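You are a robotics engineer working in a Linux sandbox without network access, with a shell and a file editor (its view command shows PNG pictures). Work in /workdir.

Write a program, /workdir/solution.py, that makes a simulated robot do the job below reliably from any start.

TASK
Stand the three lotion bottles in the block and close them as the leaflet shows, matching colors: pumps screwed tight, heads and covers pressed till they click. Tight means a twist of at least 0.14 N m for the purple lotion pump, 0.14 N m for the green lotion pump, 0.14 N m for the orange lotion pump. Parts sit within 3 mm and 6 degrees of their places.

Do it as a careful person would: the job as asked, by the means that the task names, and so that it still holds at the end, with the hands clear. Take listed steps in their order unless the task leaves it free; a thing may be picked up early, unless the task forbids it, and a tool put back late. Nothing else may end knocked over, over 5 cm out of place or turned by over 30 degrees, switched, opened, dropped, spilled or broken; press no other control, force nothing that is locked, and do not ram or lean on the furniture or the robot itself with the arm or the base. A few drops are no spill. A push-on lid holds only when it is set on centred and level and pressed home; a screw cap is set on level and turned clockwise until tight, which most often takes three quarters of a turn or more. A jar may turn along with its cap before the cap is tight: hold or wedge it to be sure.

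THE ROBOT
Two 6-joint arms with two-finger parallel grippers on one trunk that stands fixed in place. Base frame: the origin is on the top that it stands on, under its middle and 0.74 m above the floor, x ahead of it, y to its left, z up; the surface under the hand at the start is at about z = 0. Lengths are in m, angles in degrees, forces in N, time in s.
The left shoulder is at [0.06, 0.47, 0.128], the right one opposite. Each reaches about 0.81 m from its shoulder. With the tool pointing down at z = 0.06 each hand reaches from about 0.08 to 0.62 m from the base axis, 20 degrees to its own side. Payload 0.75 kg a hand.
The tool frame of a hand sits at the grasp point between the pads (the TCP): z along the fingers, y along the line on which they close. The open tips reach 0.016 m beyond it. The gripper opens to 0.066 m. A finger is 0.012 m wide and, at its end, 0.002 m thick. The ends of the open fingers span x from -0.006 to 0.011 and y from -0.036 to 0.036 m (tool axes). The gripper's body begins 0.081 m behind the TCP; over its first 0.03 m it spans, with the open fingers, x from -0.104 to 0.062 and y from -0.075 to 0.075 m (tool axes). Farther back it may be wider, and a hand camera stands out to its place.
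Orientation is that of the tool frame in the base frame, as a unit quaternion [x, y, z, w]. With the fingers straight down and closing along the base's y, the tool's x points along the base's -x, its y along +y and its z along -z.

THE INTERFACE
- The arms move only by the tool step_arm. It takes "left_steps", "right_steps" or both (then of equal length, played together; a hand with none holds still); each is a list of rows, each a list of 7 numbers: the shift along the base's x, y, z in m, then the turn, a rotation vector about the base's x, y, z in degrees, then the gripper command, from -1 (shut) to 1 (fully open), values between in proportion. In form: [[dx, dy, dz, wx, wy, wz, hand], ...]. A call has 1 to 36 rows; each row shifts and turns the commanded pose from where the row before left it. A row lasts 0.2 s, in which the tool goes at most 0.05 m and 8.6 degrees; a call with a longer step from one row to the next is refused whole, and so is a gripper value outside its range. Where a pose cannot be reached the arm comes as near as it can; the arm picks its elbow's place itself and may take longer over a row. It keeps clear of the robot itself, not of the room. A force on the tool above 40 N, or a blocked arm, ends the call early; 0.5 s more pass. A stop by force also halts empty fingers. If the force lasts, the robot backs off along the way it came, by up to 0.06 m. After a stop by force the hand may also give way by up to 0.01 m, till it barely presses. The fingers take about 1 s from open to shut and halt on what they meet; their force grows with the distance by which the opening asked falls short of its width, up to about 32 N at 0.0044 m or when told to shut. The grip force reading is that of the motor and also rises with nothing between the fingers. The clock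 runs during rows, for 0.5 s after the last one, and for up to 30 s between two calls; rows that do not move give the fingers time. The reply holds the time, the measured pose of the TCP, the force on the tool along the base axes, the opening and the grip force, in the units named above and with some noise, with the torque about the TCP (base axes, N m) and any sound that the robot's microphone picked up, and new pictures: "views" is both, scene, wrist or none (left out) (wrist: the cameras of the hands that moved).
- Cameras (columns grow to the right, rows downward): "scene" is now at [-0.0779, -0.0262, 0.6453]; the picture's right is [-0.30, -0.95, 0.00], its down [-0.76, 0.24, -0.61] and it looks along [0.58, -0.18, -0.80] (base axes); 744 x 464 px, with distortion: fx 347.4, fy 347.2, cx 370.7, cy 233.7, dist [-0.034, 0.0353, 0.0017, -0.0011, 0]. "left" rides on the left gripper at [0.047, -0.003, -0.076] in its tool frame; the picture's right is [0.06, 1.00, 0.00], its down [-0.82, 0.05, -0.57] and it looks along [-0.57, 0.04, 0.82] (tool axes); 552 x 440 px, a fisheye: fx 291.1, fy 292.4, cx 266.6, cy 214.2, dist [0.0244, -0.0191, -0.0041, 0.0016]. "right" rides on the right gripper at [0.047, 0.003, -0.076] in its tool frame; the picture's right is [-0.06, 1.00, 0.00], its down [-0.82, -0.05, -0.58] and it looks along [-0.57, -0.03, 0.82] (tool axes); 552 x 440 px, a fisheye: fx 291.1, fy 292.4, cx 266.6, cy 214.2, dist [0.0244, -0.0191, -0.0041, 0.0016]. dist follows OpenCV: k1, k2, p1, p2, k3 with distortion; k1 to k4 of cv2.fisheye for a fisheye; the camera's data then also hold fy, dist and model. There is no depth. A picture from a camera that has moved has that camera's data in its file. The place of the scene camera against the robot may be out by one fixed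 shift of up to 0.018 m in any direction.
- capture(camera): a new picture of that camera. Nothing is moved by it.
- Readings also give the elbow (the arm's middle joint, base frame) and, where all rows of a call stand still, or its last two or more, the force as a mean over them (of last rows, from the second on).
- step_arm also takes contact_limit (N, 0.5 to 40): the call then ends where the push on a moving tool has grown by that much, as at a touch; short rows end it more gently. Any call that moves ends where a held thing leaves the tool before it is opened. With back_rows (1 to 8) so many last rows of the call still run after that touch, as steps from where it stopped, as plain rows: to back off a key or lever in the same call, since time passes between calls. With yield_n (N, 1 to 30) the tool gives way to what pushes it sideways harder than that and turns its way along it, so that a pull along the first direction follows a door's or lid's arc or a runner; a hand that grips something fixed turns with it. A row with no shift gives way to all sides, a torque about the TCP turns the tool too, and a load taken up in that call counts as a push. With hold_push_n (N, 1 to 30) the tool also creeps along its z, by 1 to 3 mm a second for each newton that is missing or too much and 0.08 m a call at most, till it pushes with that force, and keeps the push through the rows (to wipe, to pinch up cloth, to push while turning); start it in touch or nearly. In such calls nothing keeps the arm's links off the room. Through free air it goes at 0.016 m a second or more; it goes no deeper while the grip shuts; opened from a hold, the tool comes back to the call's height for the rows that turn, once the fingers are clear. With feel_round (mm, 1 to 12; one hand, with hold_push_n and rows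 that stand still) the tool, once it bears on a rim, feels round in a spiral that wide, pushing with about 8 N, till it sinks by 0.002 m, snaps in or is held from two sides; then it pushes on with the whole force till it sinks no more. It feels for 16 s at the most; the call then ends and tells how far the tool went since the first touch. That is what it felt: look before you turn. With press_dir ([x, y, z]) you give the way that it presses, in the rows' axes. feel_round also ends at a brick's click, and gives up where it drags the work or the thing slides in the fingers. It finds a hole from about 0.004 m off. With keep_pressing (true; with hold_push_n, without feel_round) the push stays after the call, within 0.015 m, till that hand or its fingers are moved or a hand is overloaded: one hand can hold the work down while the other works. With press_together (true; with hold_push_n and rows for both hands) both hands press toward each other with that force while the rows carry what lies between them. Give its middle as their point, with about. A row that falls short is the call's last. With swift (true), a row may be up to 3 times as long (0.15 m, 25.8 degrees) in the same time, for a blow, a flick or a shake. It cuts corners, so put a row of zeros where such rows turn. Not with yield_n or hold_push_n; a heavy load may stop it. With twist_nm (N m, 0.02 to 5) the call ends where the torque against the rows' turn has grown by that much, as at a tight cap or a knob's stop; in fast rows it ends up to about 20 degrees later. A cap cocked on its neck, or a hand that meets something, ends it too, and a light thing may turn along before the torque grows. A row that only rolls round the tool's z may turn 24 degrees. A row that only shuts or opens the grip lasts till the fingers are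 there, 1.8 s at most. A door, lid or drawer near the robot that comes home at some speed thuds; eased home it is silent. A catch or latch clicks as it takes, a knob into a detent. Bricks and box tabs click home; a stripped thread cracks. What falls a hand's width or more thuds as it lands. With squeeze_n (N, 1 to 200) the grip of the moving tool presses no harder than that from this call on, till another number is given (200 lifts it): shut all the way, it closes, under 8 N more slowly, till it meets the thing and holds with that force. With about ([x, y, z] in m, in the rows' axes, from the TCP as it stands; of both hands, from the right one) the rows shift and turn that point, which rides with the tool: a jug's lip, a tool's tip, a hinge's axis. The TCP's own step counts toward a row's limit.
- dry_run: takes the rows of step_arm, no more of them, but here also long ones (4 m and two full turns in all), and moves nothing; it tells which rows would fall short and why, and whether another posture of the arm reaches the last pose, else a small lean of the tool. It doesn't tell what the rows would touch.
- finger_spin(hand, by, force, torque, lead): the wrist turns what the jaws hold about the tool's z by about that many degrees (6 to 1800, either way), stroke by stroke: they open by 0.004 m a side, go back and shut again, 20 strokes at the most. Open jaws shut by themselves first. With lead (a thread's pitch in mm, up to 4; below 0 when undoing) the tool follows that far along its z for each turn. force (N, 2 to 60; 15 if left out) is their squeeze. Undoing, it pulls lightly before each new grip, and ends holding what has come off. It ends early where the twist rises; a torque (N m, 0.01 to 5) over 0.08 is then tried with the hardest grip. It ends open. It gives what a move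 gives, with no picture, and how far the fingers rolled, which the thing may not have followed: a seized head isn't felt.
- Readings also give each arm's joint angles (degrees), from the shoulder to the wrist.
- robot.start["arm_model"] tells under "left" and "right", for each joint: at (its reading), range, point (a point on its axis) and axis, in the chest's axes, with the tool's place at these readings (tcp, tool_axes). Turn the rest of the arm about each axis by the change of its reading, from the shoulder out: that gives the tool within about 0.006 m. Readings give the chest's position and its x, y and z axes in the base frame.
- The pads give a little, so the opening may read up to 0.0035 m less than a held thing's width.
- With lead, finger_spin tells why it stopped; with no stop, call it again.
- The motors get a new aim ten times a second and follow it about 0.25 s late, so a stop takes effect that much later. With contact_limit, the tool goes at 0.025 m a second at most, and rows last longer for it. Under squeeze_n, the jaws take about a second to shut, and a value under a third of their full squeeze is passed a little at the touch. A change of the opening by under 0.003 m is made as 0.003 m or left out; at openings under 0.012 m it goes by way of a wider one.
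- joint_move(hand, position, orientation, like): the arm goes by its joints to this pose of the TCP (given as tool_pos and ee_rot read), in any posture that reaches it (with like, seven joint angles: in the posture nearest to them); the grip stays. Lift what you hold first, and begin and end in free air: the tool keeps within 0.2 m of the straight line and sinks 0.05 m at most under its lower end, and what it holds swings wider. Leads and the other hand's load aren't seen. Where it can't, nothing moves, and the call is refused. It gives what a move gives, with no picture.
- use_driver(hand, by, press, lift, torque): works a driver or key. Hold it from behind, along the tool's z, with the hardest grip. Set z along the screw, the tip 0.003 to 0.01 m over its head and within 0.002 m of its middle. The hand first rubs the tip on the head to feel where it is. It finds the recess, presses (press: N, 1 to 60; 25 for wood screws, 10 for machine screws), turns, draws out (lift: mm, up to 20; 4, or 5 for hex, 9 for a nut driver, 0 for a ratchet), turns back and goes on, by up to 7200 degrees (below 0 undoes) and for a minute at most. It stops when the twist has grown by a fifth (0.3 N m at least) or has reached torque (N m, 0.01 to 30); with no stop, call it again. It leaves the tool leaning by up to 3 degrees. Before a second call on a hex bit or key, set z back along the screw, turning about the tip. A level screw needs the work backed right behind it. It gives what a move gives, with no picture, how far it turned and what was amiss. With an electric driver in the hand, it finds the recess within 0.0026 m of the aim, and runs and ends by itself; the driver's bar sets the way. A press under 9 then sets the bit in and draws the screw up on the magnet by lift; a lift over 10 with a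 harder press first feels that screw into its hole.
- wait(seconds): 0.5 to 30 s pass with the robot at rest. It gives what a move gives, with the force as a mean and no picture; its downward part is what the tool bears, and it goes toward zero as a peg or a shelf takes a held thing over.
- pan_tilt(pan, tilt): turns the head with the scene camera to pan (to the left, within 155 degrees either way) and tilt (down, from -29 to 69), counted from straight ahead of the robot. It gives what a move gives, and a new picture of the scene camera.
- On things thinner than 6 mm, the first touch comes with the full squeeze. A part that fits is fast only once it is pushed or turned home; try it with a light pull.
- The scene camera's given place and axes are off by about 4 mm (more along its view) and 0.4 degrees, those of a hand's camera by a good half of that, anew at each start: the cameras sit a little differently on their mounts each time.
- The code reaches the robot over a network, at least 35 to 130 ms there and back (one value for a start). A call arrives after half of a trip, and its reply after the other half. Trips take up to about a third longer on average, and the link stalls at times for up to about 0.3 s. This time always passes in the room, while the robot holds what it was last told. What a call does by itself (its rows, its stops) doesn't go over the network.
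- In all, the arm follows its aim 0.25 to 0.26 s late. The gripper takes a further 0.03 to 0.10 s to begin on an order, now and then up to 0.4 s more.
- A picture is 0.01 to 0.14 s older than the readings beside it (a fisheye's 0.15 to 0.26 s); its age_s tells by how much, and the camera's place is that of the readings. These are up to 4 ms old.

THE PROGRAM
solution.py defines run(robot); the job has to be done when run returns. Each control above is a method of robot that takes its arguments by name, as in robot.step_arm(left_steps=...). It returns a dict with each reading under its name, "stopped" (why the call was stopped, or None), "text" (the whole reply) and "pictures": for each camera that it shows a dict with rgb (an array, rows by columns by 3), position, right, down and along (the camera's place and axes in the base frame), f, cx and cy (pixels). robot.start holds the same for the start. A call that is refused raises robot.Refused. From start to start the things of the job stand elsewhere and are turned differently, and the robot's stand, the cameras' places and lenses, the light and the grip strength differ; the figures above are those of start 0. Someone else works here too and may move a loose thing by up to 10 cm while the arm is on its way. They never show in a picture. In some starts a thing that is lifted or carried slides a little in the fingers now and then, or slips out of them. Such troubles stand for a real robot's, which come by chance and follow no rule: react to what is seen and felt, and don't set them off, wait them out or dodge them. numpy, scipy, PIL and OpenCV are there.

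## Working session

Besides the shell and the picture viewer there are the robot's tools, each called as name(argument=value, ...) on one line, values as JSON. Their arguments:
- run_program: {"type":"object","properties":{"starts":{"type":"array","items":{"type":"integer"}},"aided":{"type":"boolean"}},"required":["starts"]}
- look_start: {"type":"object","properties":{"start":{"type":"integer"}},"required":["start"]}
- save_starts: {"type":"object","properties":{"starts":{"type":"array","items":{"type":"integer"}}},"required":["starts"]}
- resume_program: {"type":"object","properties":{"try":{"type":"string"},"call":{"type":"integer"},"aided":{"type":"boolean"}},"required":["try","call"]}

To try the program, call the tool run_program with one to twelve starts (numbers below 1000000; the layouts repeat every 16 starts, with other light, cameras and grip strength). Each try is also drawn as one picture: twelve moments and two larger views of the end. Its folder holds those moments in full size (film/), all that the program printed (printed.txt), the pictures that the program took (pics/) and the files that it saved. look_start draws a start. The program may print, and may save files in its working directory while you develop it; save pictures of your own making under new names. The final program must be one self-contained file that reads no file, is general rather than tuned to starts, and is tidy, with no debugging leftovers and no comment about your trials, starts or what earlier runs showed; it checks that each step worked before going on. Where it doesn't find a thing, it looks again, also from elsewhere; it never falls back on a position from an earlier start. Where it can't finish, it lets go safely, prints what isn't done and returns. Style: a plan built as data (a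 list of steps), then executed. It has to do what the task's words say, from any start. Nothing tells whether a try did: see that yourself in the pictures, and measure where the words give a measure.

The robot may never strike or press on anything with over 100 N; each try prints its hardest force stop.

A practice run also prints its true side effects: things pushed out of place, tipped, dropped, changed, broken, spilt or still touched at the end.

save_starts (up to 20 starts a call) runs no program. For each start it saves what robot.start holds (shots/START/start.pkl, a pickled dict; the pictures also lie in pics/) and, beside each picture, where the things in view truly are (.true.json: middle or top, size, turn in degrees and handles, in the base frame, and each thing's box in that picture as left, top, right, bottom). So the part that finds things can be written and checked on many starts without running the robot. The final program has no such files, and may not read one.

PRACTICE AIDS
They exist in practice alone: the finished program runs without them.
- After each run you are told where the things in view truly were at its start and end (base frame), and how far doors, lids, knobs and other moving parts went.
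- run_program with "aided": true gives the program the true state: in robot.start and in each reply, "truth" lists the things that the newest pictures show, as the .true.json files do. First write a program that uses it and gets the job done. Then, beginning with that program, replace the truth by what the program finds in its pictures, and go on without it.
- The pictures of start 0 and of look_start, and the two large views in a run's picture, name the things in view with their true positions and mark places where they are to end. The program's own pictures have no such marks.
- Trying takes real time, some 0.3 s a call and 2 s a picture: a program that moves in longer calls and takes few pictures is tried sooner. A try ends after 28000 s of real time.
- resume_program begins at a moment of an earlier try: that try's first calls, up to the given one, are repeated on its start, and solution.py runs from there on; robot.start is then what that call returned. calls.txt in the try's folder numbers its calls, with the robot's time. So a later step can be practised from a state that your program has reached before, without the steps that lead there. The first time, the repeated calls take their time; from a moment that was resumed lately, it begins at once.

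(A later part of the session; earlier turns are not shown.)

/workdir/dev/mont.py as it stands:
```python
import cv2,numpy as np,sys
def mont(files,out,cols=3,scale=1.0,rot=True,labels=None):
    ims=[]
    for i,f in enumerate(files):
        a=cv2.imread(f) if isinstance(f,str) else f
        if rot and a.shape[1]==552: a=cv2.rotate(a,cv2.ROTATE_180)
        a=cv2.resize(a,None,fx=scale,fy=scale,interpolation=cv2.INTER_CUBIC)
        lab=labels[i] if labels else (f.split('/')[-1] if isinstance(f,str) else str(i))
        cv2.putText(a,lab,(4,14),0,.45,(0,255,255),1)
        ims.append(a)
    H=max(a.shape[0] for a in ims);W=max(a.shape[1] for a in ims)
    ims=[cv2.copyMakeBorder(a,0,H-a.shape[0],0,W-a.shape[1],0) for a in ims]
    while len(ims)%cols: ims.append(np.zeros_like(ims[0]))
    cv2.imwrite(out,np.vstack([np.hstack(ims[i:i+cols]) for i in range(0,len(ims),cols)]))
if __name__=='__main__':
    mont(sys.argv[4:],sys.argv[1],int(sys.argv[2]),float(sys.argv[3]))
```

```bash
cd /workdir; grep -v "^[0-9]* left t=.* cmd \[0.27" runs/005_start2/dbg.txt | cut -c1-260 | head -90;  python3 dev/mont.py tmp/a.png 4 .85 $(ls runs/005_start2/pics/*_right.png | tail -10) $(ls runs/005_start2/pics/*_left.png | sed -n '5p;7p')
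```

```text
jm right 1.5 [52.125  -3.2974 89.6958  0.     93.6016 -7.875 ] [-0.125   2.1974 -0.3958 -0.      0.3984  0.375 ] [  2.6   2.6 -11. ]
jm left 3.2 [57.5288  6.1555 87.6741 -0.     86.1704  0.5288] [ 0.1712  2.2445 -0.4741  0.      0.4296  0.0712] [  0.3  -2.7 -12.5]
jm right 5.4 [ 64.3076   0.8353 114.5537  28.8539  17.1288 -34.6888] [-0.1076  0.1647 -0.1537 -1.0539  0.4712  0.9888] [ 0.2 -0.8 -1.4]
jm right 53.1 [52.125  -3.2974 89.6958  0.     93.6016 -7.875 ] [ 0.175   1.9974  0.7042  0.2    -0.3016 -0.425 ] [  0.1   2.7 -16. ]
jm left 55.8 [62.8189 12.1433 89.1727 -0.     78.684  62.8189] [-0.0189  0.2567  0.0273  0.      0.016  -0.4189] [ 0.4  0.7 -2. ]
38 left t=58.5 cmd [0.25 0.1  0.15] err mm [-0.5  0.7 -3.8] rot [ 0.5  0.2 -0.1] F [0.6, 0.1, 2.1] [0.09, 0.07, -0.03] w 0.0658 0.1
39 left t=60.7 cmd [0.25 0.1  0.15] err mm [-0.7  0.7 -4. ] rot [ 0.6  0.3 -0.1] F [-0.4, 0.1, 0.4] [-0.02, 0.04, 0.0] w 0.0497 0.0
40 left t=62.9 cmd [0.25 0.1  0.15] err mm [-0.4  0.9 -4.2] rot [ 0.7  0.2 -0.1] F [-0.2, 1.3, -0.6] [-0.03, 0.01, -0.03] w 0.0396 0.0
41 left t=65.0 cmd [0.25 0.1  0.15] err mm [-0.7  0.9 -4.5] rot [ 0.6  0.3 -0.1] F [-1.7, 1.8, -0.4] [-0.09, -0.04, -0.01] w 0.0297 0.1
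42 left t=67.2 cmd [0.25 0.1  0.15] err mm [-0.4  1.  -4.5] rot [ 0.7  0.2 -0.1] F [0.4, 1.0, 0.3] [-0.06, 0.0, 0.01] w 0.0167 0.1
43 left t=69.4 cmd [0.25 0.1  0.15] err mm [-0.4  1.1 -4.7] rot [ 0.8  0.1 -0.2] F [0.5, 0.4, 0.9] [-0.08, -0.03, -0.01] w 0.0 25.9
44 left t=71.3 cmd [0.23 0.1  0.06] err mm [ 0.8  0.8 -1.5] rot [ 0.6  0.2 -0.2] F [0.4, -0.5, 1.6] [0.11, 0.06, 0.0] w 0.0 25.7
45 left t=72.7 cmd [0.23 0.1  0.04] err mm [ 0.1  0.8 -1.7] rot [ 0.6  0.2 -0.2] F [-0.1, -1.2, 1.9] [0.13, 0.01, -0.02] w 0.0 26.1
      [-0.0231  0.5123 -0.3647  0.      0.5524 -0.3231] [0.43, -0.86, 1.76]
46 left t=74.0 cmd [0.23  0.1   0.036] err mm [ 0.2  0.8 -1.2] rot [ 0.6  0.2 -0.2] F [0.1, -1.1, 1.1] [0.07, 0.05, -0.03] w 0.0 25.8
      [-0.0231  0.422  -0.339   0.      0.517  -0.3231] [0.42, -0.73, 2.06]
47 left t=75.4 cmd [0.23  0.1   0.032] err mm [ 0.3  0.4 -1.6] rot [ 0.5  0.2 -0.2] F [0.1, -0.5, 1.9] [0.08, 0.05, -0.01] w 0.0 25.8
      [-0.0231  0.4242 -0.4033  0.      0.3791 -0.3231] [0.39, -0.8, 1.89]
48 left t=76.8 cmd [0.23  0.1   0.028] err mm [ 0.3  0.6 -0.4] rot [ 0.5  0.2 -0.2] F [0.4, -2.4, 1.6] [0.1, 0.09, 0.01] w 0.0 25.1
      [-0.0231  0.4191 -0.4578  0.      0.6386 -0.3231] [0.71, -0.98, 1.94]
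49 left t=78.1 cmd [0.23  0.1   0.024] err mm [0.2 0.7 3.3] rot [ 0.5  0.1 -0.2] F [-0.8, 3.6, 16.5] [0.21, 0.21, -0.06] w 0.0 25.3
      [-0.0231  0.0067 -0.6022  0.      1.0955 -0.3231] [-1.06, 2.92, 16.1]
50 left t=79.5 cmd [0.23 0.1  0.02] err mm [0.2 0.7 7.3] rot [ 0.3  0.1 -0.2] F [-2.3, 6.7, 22.5] [0.29, 0.28, -0.11] w 0.0 25.4
      [-0.0231 -0.513  -0.6367  0.      1.5497 -0.3231] [-2.0, 7.08, 22.33]
51 left t=80.8 cmd [0.23  0.1   0.016] err mm [ 0.2  0.7 11.3] rot [ 0.1  0.  -0.2] F [-4.2, 11.2, 29.2] [0.35, 0.38, -0.08] w 0.0 25.3
      [-0.0231 -1.0398 -0.7613  0.      1.901  -0.3231] [-4.37, 10.8, 29.66]
52 left t=82.2 cmd [0.23  0.1   0.012] err mm [ 0.1  0.7 15.2] rot [-0.3 -0.1 -0.3] F [-5.3, 13.8, 36.5] [0.39, 0.49, -0.08] w 0.0 25.8
      [-0.0231 -1.6736 -0.5759  0.      2.0495 -0.3231] [-5.54, 13.56, 36.32]
   >> 53 step_arm ['stopped in row 2 (left hand): the force on the tool passed its limit at 49 N (the readings are from after the stop); the commanded pose is now the measured one']
53 left t=83.1 cmd [0.23  0.1   0.008] err mm [ 0.1 -1.1 19.5] rot [-0.7 -0.2 -0.3] F [-1.1, -0.3, -0.6] [-0.08, -0.02, 0.03] w 0.0 0.1
      [-0.0353  0.0968 -0.0629  0.0025 -0.0137  0.0624] [-5.54, 13.56, 36.32]
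   >> 54 step_arm ['stopped in row 3 (left hand): the force on the tool passed its limit at 44 N (the readings are from after the stop); the commanded pose is now the measured one']
54 left t=84.4 cmd [0.23  0.1   0.004] err mm [ 0.  -2.3 23.3] rot [-1.4 -0.5  0. ] F [-0.2, 1.3, 4.3] [-0.13, 0.04, -0.02] w 0.0026 0.2
      [-0.0394  0.0839 -0.0853  0.0012  0.0615  0.0749] [-6.06, 10.15, 32.02]
   >> 55 step_arm ['stopped in row 3 (left hand): the force on the tool passed its limit at 48 N (the readings are from after the stop); the commanded pose is now the measured one']
55 left t=85.5 cmd [0.23 0.1  0.  ] err mm [-0.4 -1.8 27.6] rot [-1.1 -0.6 -0.3] F [-1.1, 3.5, 0.1] [-0.14, -0.03, -0.01] w 0.0 0.0
      [ 0.0239  0.0834 -0.0487 -0.0669  0.0047  0.0679] [-6.47, 13.26, 32.33]
   >> 56 step_arm ['stopped in row 3 (left hand): the force on the tool passed its limit at 63 N (the readings are from after the stop); the commanded pose is now the measured one']
56 left t=86.7 cmd [ 0.23   0.1   -0.004] err mm [ 0.1 -3.7 31.1] rot [-1.6 -0.7  0. ] F [-0.6, 4.0, 5.4] [-0.09, 0.03, -0.04] w 0.002 0.2
      [ 0.002   0.1235 -0.132   0.0568 -0.0049 -0.2015] [-6.47, 13.26, 32.33]
   >> 57 step_arm ['stopped in row 3 (left hand): the force on the tool passed its limit at 48 N (the readings are from after the stop); the commanded pose is now the measured one']
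57 left t=87.9 cmd [ 0.23   0.1   -0.008] err mm [ 0.4 -6.2 35.5] rot [-2.2 -0.8 -0.3] F [-0.6, -0.5, -0.5] [-0.12, -0.03, 0.01] w 0.0 0.1
      [-0.0019  0.1375 -0.1387 -0.0481  0.1     0.0407] [-6.47, 13.26, 32.33]
   >> 58 step_arm ['stopped in row 3 (left hand): the force on the tool passed its limit at 60 N (the readings are from after the stop); the commanded pose is now the measured one']
58 left t=89.0 cmd [ 0.23   0.1   -0.008] err mm [-0.2 -5.  35. ] rot [-1.6 -0.8 -0.2] F [-1.3, 4.0, -0.8] [-0.11, -0.05, 0.02] w 0.0022 0.0
      [-0.0232  0.0386 -0.0468  0.0653  0.0024 -0.1423] [-6.47, 13.26, 32.33]
   >> 59 step_arm ['stopped in row 3 (left hand): the force on the tool passed its limit at 48 N (the readings are from after the stop); the commanded pose is now the measured one']
59 left t=90.1 cmd [0.23 0.1  0.  ] err mm [ 0.1 -7.1 27. ] rot [-1.7 -0.9 -0.3] F [-0.9, 0.6, -1.4] [-0.11, -0.05, 0.02] w 0.0 0.2
      [-0.0488  0.1158 -0.1381  0.1657 -0.0256 -0.1742] [-6.23, 14.73, 34.19]
60 left t=91.4 cmd [0.23  0.1   0.008] err mm [ 0.1 -6.9 18.2] rot [-2.  -0.4 -0. ] F [-4.3, 7.3, 27.9] [0.25, 0.37, -0.06] w 0.0004 1.2
      [ 0.1943 -1.9926 -0.9142  0.5805  1.0548 -0.2704] [-4.53, 6.57, 26.43]
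61 left t=92.8 cmd [0.23  0.1   0.016] err mm [ 0.1 -6.2 10.1] rot [-1.7 -0.4 -0. ] F [-1.3, -2.7, 10.3] [-0.16, 0.02, 0.02] w 0.0 0.1
      [ 0.1943 -1.0037 -0.5042  0.602  -0.244  -0.2981] [-1.69, -0.85, 12.0]
62 left t=94.1 cmd [0.23  0.1   0.024] err mm [-0.1 -2.9  2.4] rot [-0.7  0.   0.1] F [-0.5, -2.9, 3.7] [-0.18, -0.07, 0.03] w 0.0 0.1
      [-0.0057 -0.0455 -0.354   0.5221 -0.1522 -0.3243] [-0.38, -2.39, 3.9]
63 left t=95.5 cmd [0.23  0.1   0.032] err mm [-1.   1.8 -5.4] rot [0.6 0.6 0.2] F [0.0, 0.2, -0.2] [-0.18, -0.04, 0.03] w 0.0 0.1
      [-0.1057  0.781  -0.0637  0.4407  0.131  -0.3492] [0.29, -1.16, -0.05]
64 left t=96.8 cmd [0.23 0.1  0.04] err mm [ -1.9   4.1 -10.7] rot [1.5 0.9 0.1] F [-1.2, 0.5, -4.1] [-0.09, -0.05, -0.03] w 0.0 0.0
      [-0.1057  1.3754  0.1665  0.4581  0.1067 -0.373 ] [-0.05, 0.25, -2.94]
65 left t=98.2 cmd [0.23  0.1   0.048] err mm [ -1.7   3.6 -11.1] rot [1.5 0.9 0.1] F [-0.3, -0.2, -1.8] [-0.1, -0.03, 0.03] w 0.0 0.0
      [-0.1057  1.5368  0.1363  0.4742  0.1754 -0.3956] [-0.48, 0.33, -2.92]
66 left t=99.6 cmd [0.23 0.1  0.04] err mm [-0.2  0.9 -2.5] rot [0.7 0.6 0.1] F [-0.5, -0.8, -0.4] [0.1, 0.1, -0.03] w 0.0 0.1
   >> 67 step_arm ["stopped in row 2 (left hand): the force on the tool changed by as much as was asked; the commanded pose now lies on the row's line, as far along as the tool got"]
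67 left t=101.4 cmd [0.23 0.1  0.  ] err mm [ 1.5 -2.3 26.7] rot [-0.5 -0.1  0.1] F [0.7, -0.5, 2.5] [-0.16, -0.02, 0.0] w 0.0 0.0
68 left t=102.7 cmd [0.23 0.1  0.04] err mm [-2.5  4.7 -8.7] rot [1.5 1.  0.1] F [0.6, -0.8, -3.1] [-0.11, -0.11, 0.01] w 0.0 0.1
69 left t=104.1 cmd [0.23 0.1  0.03] err mm [-0.9  1.3  1.5] rot [0.3 0.5 0.1] F [0.0, -1.8, 0.7] [0.11, 0.05, -0.02] w 0.0 0.1
70 left t=108.8 cmd [0.23 0.1  0.03] err mm [ 1.5 -4.4 -3.7] rot [-1.2 -0.2  0.1] F [-3.0, 2.4, 16.7] [0.15, 0.19, -0.01] w 0.0 0.1
time: 108.8
left_tool_pos: [0.2315, 0.0956, 0.0263]
left_ee_rot: [0.012, 0.994, -0.104, 0.042]
left_force: [-3.0, 2.4, 16.7]
left_mean force: [-2.05, 4.17, 15.15]
left_torque: [0.15, 0.19, -0.01]
left_gripper_width: 0.0
left_gripper_force: 0.1
left_joint angles: [65.0, 14.0, 0.0, 113.7, 1.4, 39.5, 62.5]
left_elbow: [0.1148, 0.3519, 0.405]
right_tool_pos: [0.2709, -0.1986, 0.2407]
right_ee_rot: [-0.502, 0.865, -0.003, -0.012]
right_force: [0.0, 0.4, 0.2]
right_mean force: [-0.08, 0.13, 0.05]
right_torque: [-0.01, -0.01, -0.01]
right_gripper_width: 0.066
right_gripper_force: 0.0
right_joint angles: [52.0, -1.9, 0.0, 89.9, 0.2, 93.5, -8.3]
right_elbow: [0.09, -0.4311, 0.4301]
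left joints allow a turn about the tool's z of: [230.0, -110.0]
chest position: [-0.0001, -0.0001, 0.1279]
chest axes: [[1.0, 0.0, 0.0001], [0.0, 1.0, 0.0001], [-0.0001, -0.0001, 1.0]]
head pan, tilt: [-1.5, 60.7]
```

View /workdir/tmp/a.png

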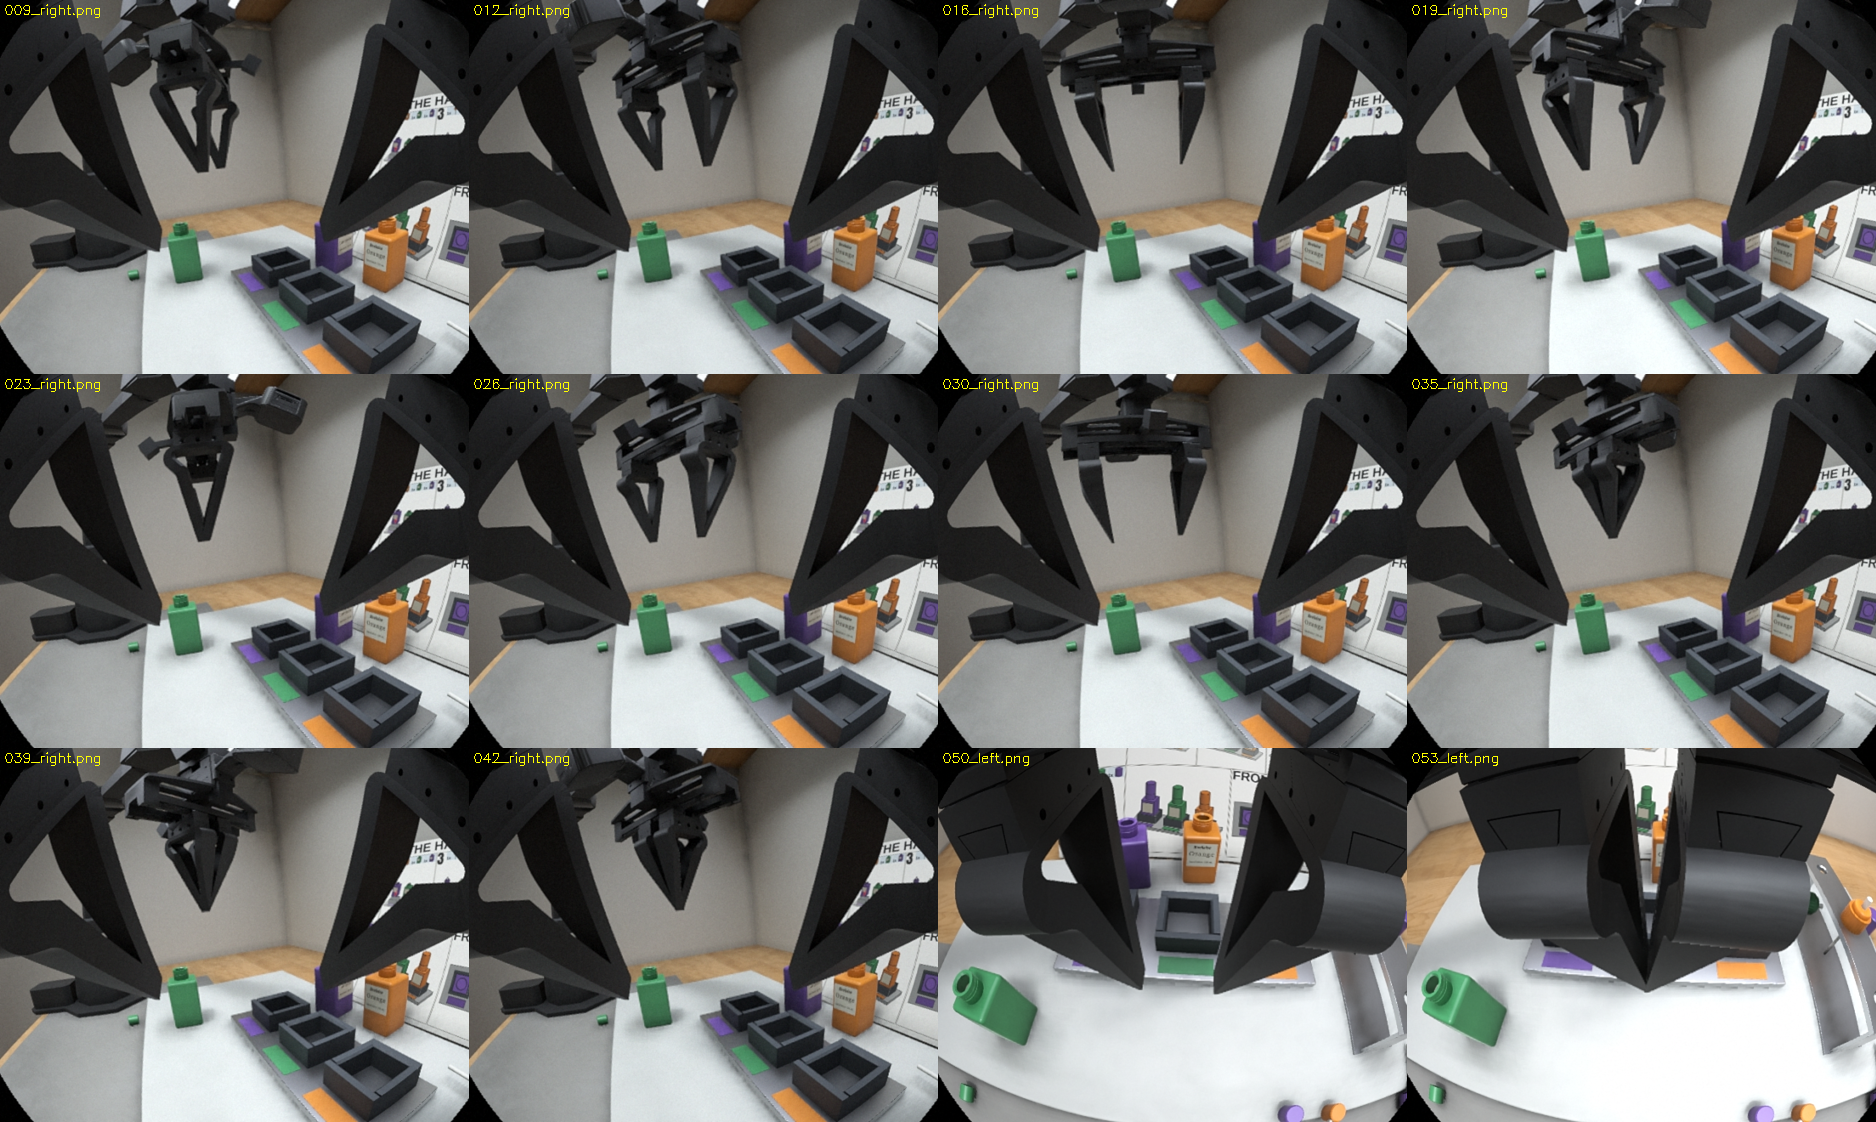

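```bash
cd /workdir; ls; ls dev runs
```

```text
dev
pics
runs
shots
solution.py
start0
tmp
dev:
base0.py
base1.py
geo.py
kin0.py
mont.py
t1.py
t10.py
t11.py
t2.py
t3.py
t4.py
t5.py
t6.py
t7.py
t8.py
t9.py
vis0.py
zoom.py

runs:
002_start3
003_start0
004_start0
004_start13
004_start2
005_start2
```

```bash
cd /workdir; cat dev/geo.py dev/kin0.py dev/base1.py dev/vis0.py
```

```text
import numpy as np, json, pickle, cv2
from scipy.spatial.transform import Rotation as Rot
from scipy.optimize import least_squares
def camR(c):
    R=np.array([c['right'],c['down'],c['along']],float).T
    u,s,vt=np.linalg.svd(R); return u@vt
def proj_c(c,Pc):
    Pc=np.atleast_2d(Pc); d=c['dist']
    if c['model']=='fisheye':
        r=np.hypot(Pc[:,0],Pc[:,1])+1e-12; th=np.arctan2(r,Pc[:,2]); t2=th*th
        td=th*(1+t2*(d[0]+t2*(d[1]+t2*(d[2]+t2*d[3]))))
        x=Pc[:,0]/r*td; y=Pc[:,1]/r*td
    else:
        a=Pc[:,0]/Pc[:,2]; b=Pc[:,1]/Pc[:,2]; r2=a*a+b*b
        k=1+r2*(d[0]+r2*(d[1]+r2*d[4]))
        x=a*k+2*d[2]*a*b+d[3]*(r2+2*a*a); y=b*k+d[2]*(r2+2*b*b)+2*d[3]*a*b
    return np.stack([c['f']*x+c['cx'],c['fy']*y+c['cy']],1)
def proj(c,P,R=None,p=None):
    if R is None: R=camR(c); p=np.array(c['position'])
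    return proj_c(c,(np.atleast_2d(P)-p)@R)
def corners(t):
    s=np.array(t['size'])/2
    C=np.array([[a,b,c] for a in(-1,1) for b in(-1,1) for c in(-1,1)])*s
    return C@Rot.from_euler('z',t['yaw'],degrees=True).as_matrix().T+np.array(t['centre'])
import numpy as np
from scipy.spatial.transform import Rotation as Rot
L1,L2,L3,DELTA=np.hypot(.3,.06),.3,.1997,np.arctan2(.06,.3)
LO=np.radians([-175,-104,2,-175,-105,-175]);HI=np.radians([175,70,178,175,126,175])
def rz(a):
    c,s=np.cos(a),np.sin(a); return np.array([[c,-s,0],[s,c,0],[0,0,1]])
def ry(a):
    c,s=np.cos(a),np.sin(a); return np.array([[c,0,s],[0,1,0],[-s,0,c]])
def rx(a):
    c,s=np.cos(a),np.sin(a); return np.array([[1,0,0],[0,c,-s],[0,s,c]])
def sg(h): return -1. if h=='left' else 1.
def sh(h): return np.array([.06,-.47*sg(h),.1279])
def fk(h,q,L3=L3):
    s=sg(h); Z=rz(s*q[0])
    W=sh(h)+Z@(L1*ry(q[1]+DELTA)[:,2]+L2*ry(q[1]+q[2])[:,2])
    R=Z@ry(q[1]+q[2])@rz(s*q[3])@ry(q[4])@rz(s*q[5])
    return W+L3*R[:,2],R
def wrap(a): return (a+np.pi)%(2*np.pi)-np.pi
def ik(h,p,R,like=None):
    s=sg(h); W=p-L3*R[:,2]-sh(h); d=np.linalg.norm(W)
    if d>L1+L2-1e-4: return None
    psi=np.arctan2(W[1],W[0]); g=np.arctan2(np.hypot(W[0],W[1]),W[2])
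    a=np.arccos((L1*L1+d*d-L2*L2)/(2*L1*d)); b=np.arccos((L2*L2+d*d-L1*L1)/(2*L2*d))
    M=(rz(psi)@ry(g+b)).T@R
    q6=np.arccos(np.clip(M[2,2],-1,1)); q5=np.arctan2(M[1,2],M[0,2]); q7=np.arctan2(M[2,1],-M[2,0])
    q2=g-a-DELTA
    A=np.array([s*psi,q2,g+b-q2,s*q5,q6,s*q7]); B=A.copy(); B[3]=wrap(A[3]+np.pi);B[4]=-q6;B[5]=wrap(A[5]+np.pi)
    if like is None: return A if abs(A[3])<=abs(B[3]) else B
    return A if np.abs(A-like).sum()<=np.abs(B-like).sum() else B
def qof(r,h): return np.radians(np.array(r[h+'_joint angles']))[[0,1,3,4,5,6]]
def pose(r,h): return np.array(r[h+'_tool_pos'],float),Rot.from_quat(r[h+'_ee_rot']).as_matrix()
import pickle, time, os
np.set_printoptions(precision=4,suppress=True,linewidth=200)
def rv(R): return Rot.from_matrix(R).as_rotvec(degrees=True)
class Rec:
    def __init__(s,robot):
        s.r=robot; s.log=[('start',{},robot.start,None)]; s.last=dict(robot.start)
        s.cmd={h:pose(s.last,h) for h in('left','right')}; s.grip={'left':1.,'right':1.}
    def pose(s,h): return pose(s.last,h)
    def call(s,name,**kw):
        try: r=getattr(s.r,name)(**kw)
        except s.r.Refused as e:
            print('REFUSED',name,e); return None
        s.log.append((name,kw,r,dict(s.cmd)))
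        if 'time' in r: s.last.update(r)
        extra=[l for l in r['text'].split('\n') if not l.startswith(('time','left_','right_','chest','head pan','left joints','right joints','taken','stops so'))]
        if extra: print('   >>',len(s.log)-1,name,extra)
        return r
    def path(s,h,poses,still=0,quiet=False,**kw):
        rows=[]; p0,R0=s.cmd[h]
        for p,R in poses:
            rows.append(list(p-p0)+list(rv(R@R0.T))+[s.grip[h]]); p0,R0=p,R
        rows+=[[0]*6+[s.grip[h]]]*still
        s.cmd[h]=(p0,R0)
        while rows:
            r=s.call('step_arm',**{h+'_steps':rows[:36]},**kw); rows=rows[36:]
            if r['stopped'] or 'out of reach' in r['text']: s.cmd[h]=s.pose(h); break
        q,Q=s.pose(h)
        if not quiet: print(len(s.log)-1,h,'t=%.1f'%r['time'],'cmd',p0,'err mm',((q-p0)*1000).round(1),'rot',rv(Q@R0.T).round(1),'F',r[h+'_force'],r[h+'_torque'],'w',r[h+'_gripper_width'],r[h+'_gripper_force'])
        return r
    def go(s,h,p,R=None,grip=None,speed=.03,**kw):
        p0,R0=s.cmd[h]; p=np.array(p,float)
        if R is None: R=R0
        if grip is not None: s.grip[h]=grip
        w=rv(R@R0.T)
        n=int(max(1,np.ceil(np.linalg.norm(p-p0)/speed),np.ceil(np.linalg.norm(w)/8)))
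        return s.path(h,[(p0+(p-p0)*k/n,Rot.from_rotvec(w*k/n,degrees=True).as_matrix()@R0) for k in range(1,n+1)],**kw)
    def goq(s,h,q,speed=.04,**kw):
        q0=ik(h,*s.cmd[h],like=qof(s.last,h))
        P=[fk(h,q0+(q-q0)*t) for t in np.linspace(0,1,41)]
        n=max(max(np.linalg.norm(a[0]-b[0])/speed,np.linalg.norm(rv(a[1]@b[1].T))/8) for a,b in zip(P,P[1:]))*40
        n=int(max(1,np.ceil(n)))
        return s.path(h,[fk(h,q0+(q-q0)*k/n) for k in range(1,n+1)],**kw)
    def save(s):
        pickle.dump(s.log,open('log.pkl','wb'))
def down(yaw=0,pitch=0,roll=0):
    return rz(np.radians(yaw))@ry(np.radians(-pitch))@rx(np.radians(roll))@ry(np.pi)
import numpy as np, cv2
from scipy.spatial.transform import Rotation as Rot
from scipy import ndimage
from kin0 import *
from geo import camR, proj_c
def expm(w): return cv2.Rodrigues(np.asarray(w,float))[0]
def logm(R): return Rot.from_matrix(R).as_rotvec()
def sample(img,uv):
    sh=uv.shape[:-1]; m=uv.reshape(-1,2).astype(np.float32); n=len(m)
    w=1000; pad=(-n)%w; m=np.vstack([m,np.zeros((pad,2),np.float32)]).reshape(-1,w,2)
    o=cv2.remap(img,m,None,cv2.INTER_LINEAR,borderMode=cv2.BORDER_REPLICATE)
    return o.reshape((-1,)+img.shape[2:])[:n].reshape(sh+img.shape[2:])
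def hits_box(o,P,c,R,h):
    a=(o-c)@R; d=(P-o)@R; d=np.where(abs(d)<1e-9,1e-9,d)
    t1=(-h-a)/d; t2=(h-a)/d
    lo=np.minimum(t1,t2).max(1); hi=np.maximum(t1,t2).min(1)
    return (lo<hi)&(hi>0)&(lo<1)
def seg(a,b,step,out,kind,trim=.002):
    a=np.array(a,float);b=np.array(b,float);L=np.linalg.norm(b-a);t=(b-a)/L
    n=max(1,int(round((L-2*trim)/step)))
    s=trim+(np.arange(n)+.5)/n*(L-2*trim)
    return np.c_[a+s[:,None]*t,np.tile(t,(n,1)),np.tile(out,(n,1)),np.full(n,kind)]
def rect(cx,cy,hx,hy,z,step,kind,trim=.002):
    return np.vstack([seg([cx+a*hx,cy-hy,z],[cx+a*hx,cy+hy,z],step,[a,0,0],kind,trim) for a in(-1,1)]+[seg([cx-hx,cy+a*hy,z],[cx+hx,cy+a*hy,z],step,[0,a,0],kind,trim) for a in(-1,1)])
G0=np.array([21.2,85.5,29.9,22.,8.3,26.,-45.,-27.4,44.,330,160,10.,115,24,76.,9.])
def model(g):
    zt,s,o,i,cx,pw,x1,x2,top,bl,bw,bz,rl,rw,rz_,_=g/1000
    E=[]
    for n in(-1,0,1):
        E+=[rect(cx,n*s,o,o,top,.005,0),rect(cx,n*s,o,o,zt,.005,1),rect(cx,n*s,i,i,zt,.005,2),rect((x1+x2)/2,n*s,(x2-x1)/2,pw,zt,.005,3)]
    E.append(rect(0,0,.05,.132,zt,.008,4))
    return {'block':np.vstack(E),'board':rect(0,0,bw,bl,bz,.012,5,.008),'rack':rect(0,0,rl,rw,rz_,.008,6)}
def place(E,x):
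    R=rz(x[2]); E=E.copy(); E[:,:3]=E[:,:3]@R.T+[x[0],x[1],0]; E[:,3:6]=E[:,3:6]@R.T; E[:,6:9]=E[:,6:9]@R.T; return E
def solids(g,pl):
    zt,s,o,i,cx,pw,x1,x2,top,*_=g/1000
    x=pl['block'];R=rz(x[2]);c=np.array([x[0],x[1],0]);S=[];w=(o-i)/2;m=(o+i)/2;e=.0004
    for n in(-1,0,1):
        for a in(-1,1):
            S.append((c+R@[cx+a*m,n*s,(zt+top)/2],R,np.array([w,o,(top-zt)/2])-e))
            S.append((c+R@[cx,n*s+a*m,(zt+top)/2],R,np.array([o,w,(top-zt)/2])-e))
    S.append((c+[0,0,.015],R,np.array([.0495,.1315,.005])))
    x=pl['rack'];S.append((np.array([x[0],x[1],.043]),rz(x[2]),np.array([.114,.023,.0325])))
    return S
def finger_mask(rgb):
    g=cv2.GaussianBlur(rgb.max(2),(0,0),1.5)
    m=(g<62).astype(np.uint8)
    m=cv2.morphologyEx(m,cv2.MORPH_OPEN,np.ones((9,9),np.uint8))
    n,l=cv2.connectedComponents(m)
    ids=[i for i in np.unique(np.r_[l[-1],l[:,0],l[:,-1]]) if i]
    return cv2.dilate(np.isin(l,ids).astype(np.uint8),np.ones((13,13),np.uint8))>0
class View:
    def __init__(s,c,mask=None):
        s.c=c; s.rgb=c['rgb']; s.R0=camR(c); s.p0=np.array(c['position'],float); s.R=s.R0.copy(); s.p=s.p0.copy()
        s.img=cv2.GaussianBlur(s.rgb.astype(np.float32),(0,0),.7)
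        s.H,s.W=s.rgb.shape[:2]
        s.bad=np.zeros((s.H,s.W),bool) if mask is None else mask.copy()
        s.bad[:4]=s.bad[-4:]=True; s.bad[:,:4]=s.bad[:,-4:]=True
    def proj(s,P,R=None,p=None):
        if R is None: R,p=s.R,s.p
        return proj_c(s.c,(P-p)@R)
    def ok(s,uv):
        u=np.clip(np.round(uv[...,0]).astype(int),0,s.W-1); v=np.clip(np.round(uv[...,1]).astype(int),0,s.H-1)
        return ~s.bad[v,u]
    def visible(s,E,S):
        m=np.ones(len(E),bool)
        for c,R,h in S: m&=~hits_box(s.p,E[:,:3],c,R,h)
        d=E[:,:3]-s.p; front=(d*E[:,6:9]).sum(1)<0
        m&=~((E[:,9]==0)&front)
        m&=(d@s.R[:,2])/np.linalg.norm(d,axis=1)>.3
        return m
    def normals(s,E):
        uv=s.proj(E[:,:3]); t=s.proj(E[:,:3]+E[:,3:6]*5e-4)-uv; t/=np.linalg.norm(t,axis=1)[:,None]+1e-12
        n=np.c_[-t[:,1],t[:,0]]
        o=s.proj(E[:,:3]+E[:,6:9]*5e-4)-uv
        n*=np.where((o*n).sum(1)<0,-1,1)[:,None]
        return uv,t,n
POL=np.array([1,1,-1,1,0,-1,0])
def match(v,E,rad):
    uv,t,n=v.normals(E); k=np.arange(-rad-1,rad+1.01,.5)
    pts=uv[:,None]+k[None,:,None]*n[:,None]
    pr=sum(sample(v.img,pts+a*t[:,None]) for a in(-1.2,0,1.2))/3
    g=pr[:,2:]-pr[:,:-2]; k=k[1:-1]
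    pol=POL[E[:,9].astype(int)]
    gm=np.sqrt((g*g).mean(2)); sg_=g.mean(2)*pol[:,None]
    gm=np.where(sg_<0,gm*.1,gm)*v.ok(pts[:,1:-1])
    pk=np.zeros_like(gm,bool); pk[:,1:-1]=(gm[:,1:-1]>=gm[:,:-2])&(gm[:,1:-1]>gm[:,2:])&(gm[:,:-2]>0)&(gm[:,2:]>0)
    sc=pk*np.minimum(gm,25)*np.exp(-.5*(k/(rad*.8))**2)
    j=np.clip(sc.argmax(1),1,len(k)-2); i=np.arange(len(E))
    a,b,c=gm[i,j-1],gm[i,j],gm[i,j+1]
    d=k[j]+.5*np.clip(.5*(a-c)/(a-2*b+c-1e-9),-.5,.5)
    good=(sc[i,j]>0)&(b>4)&v.ok(uv)
    return uv+d[:,None]*n,n,good*np.minimum(b/15,1)
def jac(v,P,n,pivot):
    uv=v.proj(P); J=np.empty((len(P),3))
    for a in range(3): J[:,a]=((v.proj(P+np.eye(3)[a]*1e-5)-uv)*n).sum(1)/1e-5
    return uv,J,-np.c_[np.cross(P-pivot,J),J]
def apply(v,x,pivot):
    D=expm(x[:3]); v.R=D@v.R0; v.p=pivot+x[3:]+D@(v.p0-pivot)
def refine(v,E,S,x,pivot,P0,x0,rads=(8,5,3,2,2)):
    for rad in rads:
        apply(v,x,pivot); F=E[v.visible(E,S)]; F=F[v.ok(v.proj(F[:,:3]))]
        if len(F)<10: return x,np.linalg.inv(P0),0,1,None
        m,n,w0=match(v,F,rad)
        for it in range(3):
            apply(v,x,pivot); uv,_,J=jac(v,F[:,:3],n,pivot+x[3:]); r=((m-uv)*n).sum(1)
            w=w0/(1+(r/(rad*.3))**2)**2/ (rad*.5)**2
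            H=J.T@(J*w[:,None])+P0
            dx=np.linalg.solve(H,J.T@(w*r)-P0@(x-x0))
            x=np.r_[logm(expm(dx[:3])@expm(x[:3])),x[3:]+dx[3:]]
    apply(v,x,pivot)
    return x,np.linalg.inv(H),float((w0*(abs(r)<1)).sum()),len(F),(F,m,n,w0,r)
def coarse(v,E,S,pivot,x,span=9,step=1.5):
    apply(v,x,pivot); F=E[v.visible(E,S)]; F=F[POL[F[:,9].astype(int)]!=0][::2]
    uv,t,n=v.normals(F); n=n*POL[F[:,9].astype(int)][:,None]
    g=v.img.mean(2); gx=cv2.Sobel(g,-1,1,0)/8; gy=cv2.Sobel(g,-1,0,1)/8
    mag=np.hypot(gx,gy); ang=np.arctan2(gy,gx); maps=[]
    for k in range(8):
        e=np.minimum(mag/10,1)*np.maximum(np.cos(ang-k*np.pi/4),0)**6*~v.bad
        e=cv2.GaussianBlur(cv2.dilate(e.astype(np.float32),np.ones((5,5),np.uint8)),(0,0),2.5)
        e=(e-cv2.blur(e,(41,41))*.7)*~v.bad; maps.append(e)
    maps=np.array(maps); b=np.round(np.arctan2(n[:,1],n[:,0])/(np.pi/4)).astype(int)%8
    a=np.radians(np.arange(-span,span+.01,step)); W=np.array(np.meshgrid(a,a,a)).reshape(3,-1).T
    W=W[np.linalg.norm(W,axis=1)<np.radians(span*1.15)]
    Ds=Rot.from_rotvec(W).as_matrix(); c=pivot+x[3:]
    Pc=np.einsum('nk,hkj->hnj',F[:,:3]-c,Ds@v.R)-(v.p-c)@v.R
    uv=np.round(proj_c(v.c,Pc.reshape(-1,3))).astype(int).reshape(len(W),-1,2)
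    sc=maps[b[None],np.clip(uv[...,1],0,v.H-1),np.clip(uv[...,0],0,v.W-1)].sum(1)
    out=[]
    for k in range(4):
        i=sc.argmax(); out.append(np.r_[logm(Ds[i]@expm(x[:3])),x[3:]]); sc[np.linalg.norm(W-W[i],axis=1)<np.radians(step*1.8)]=-1e9
    return out
```

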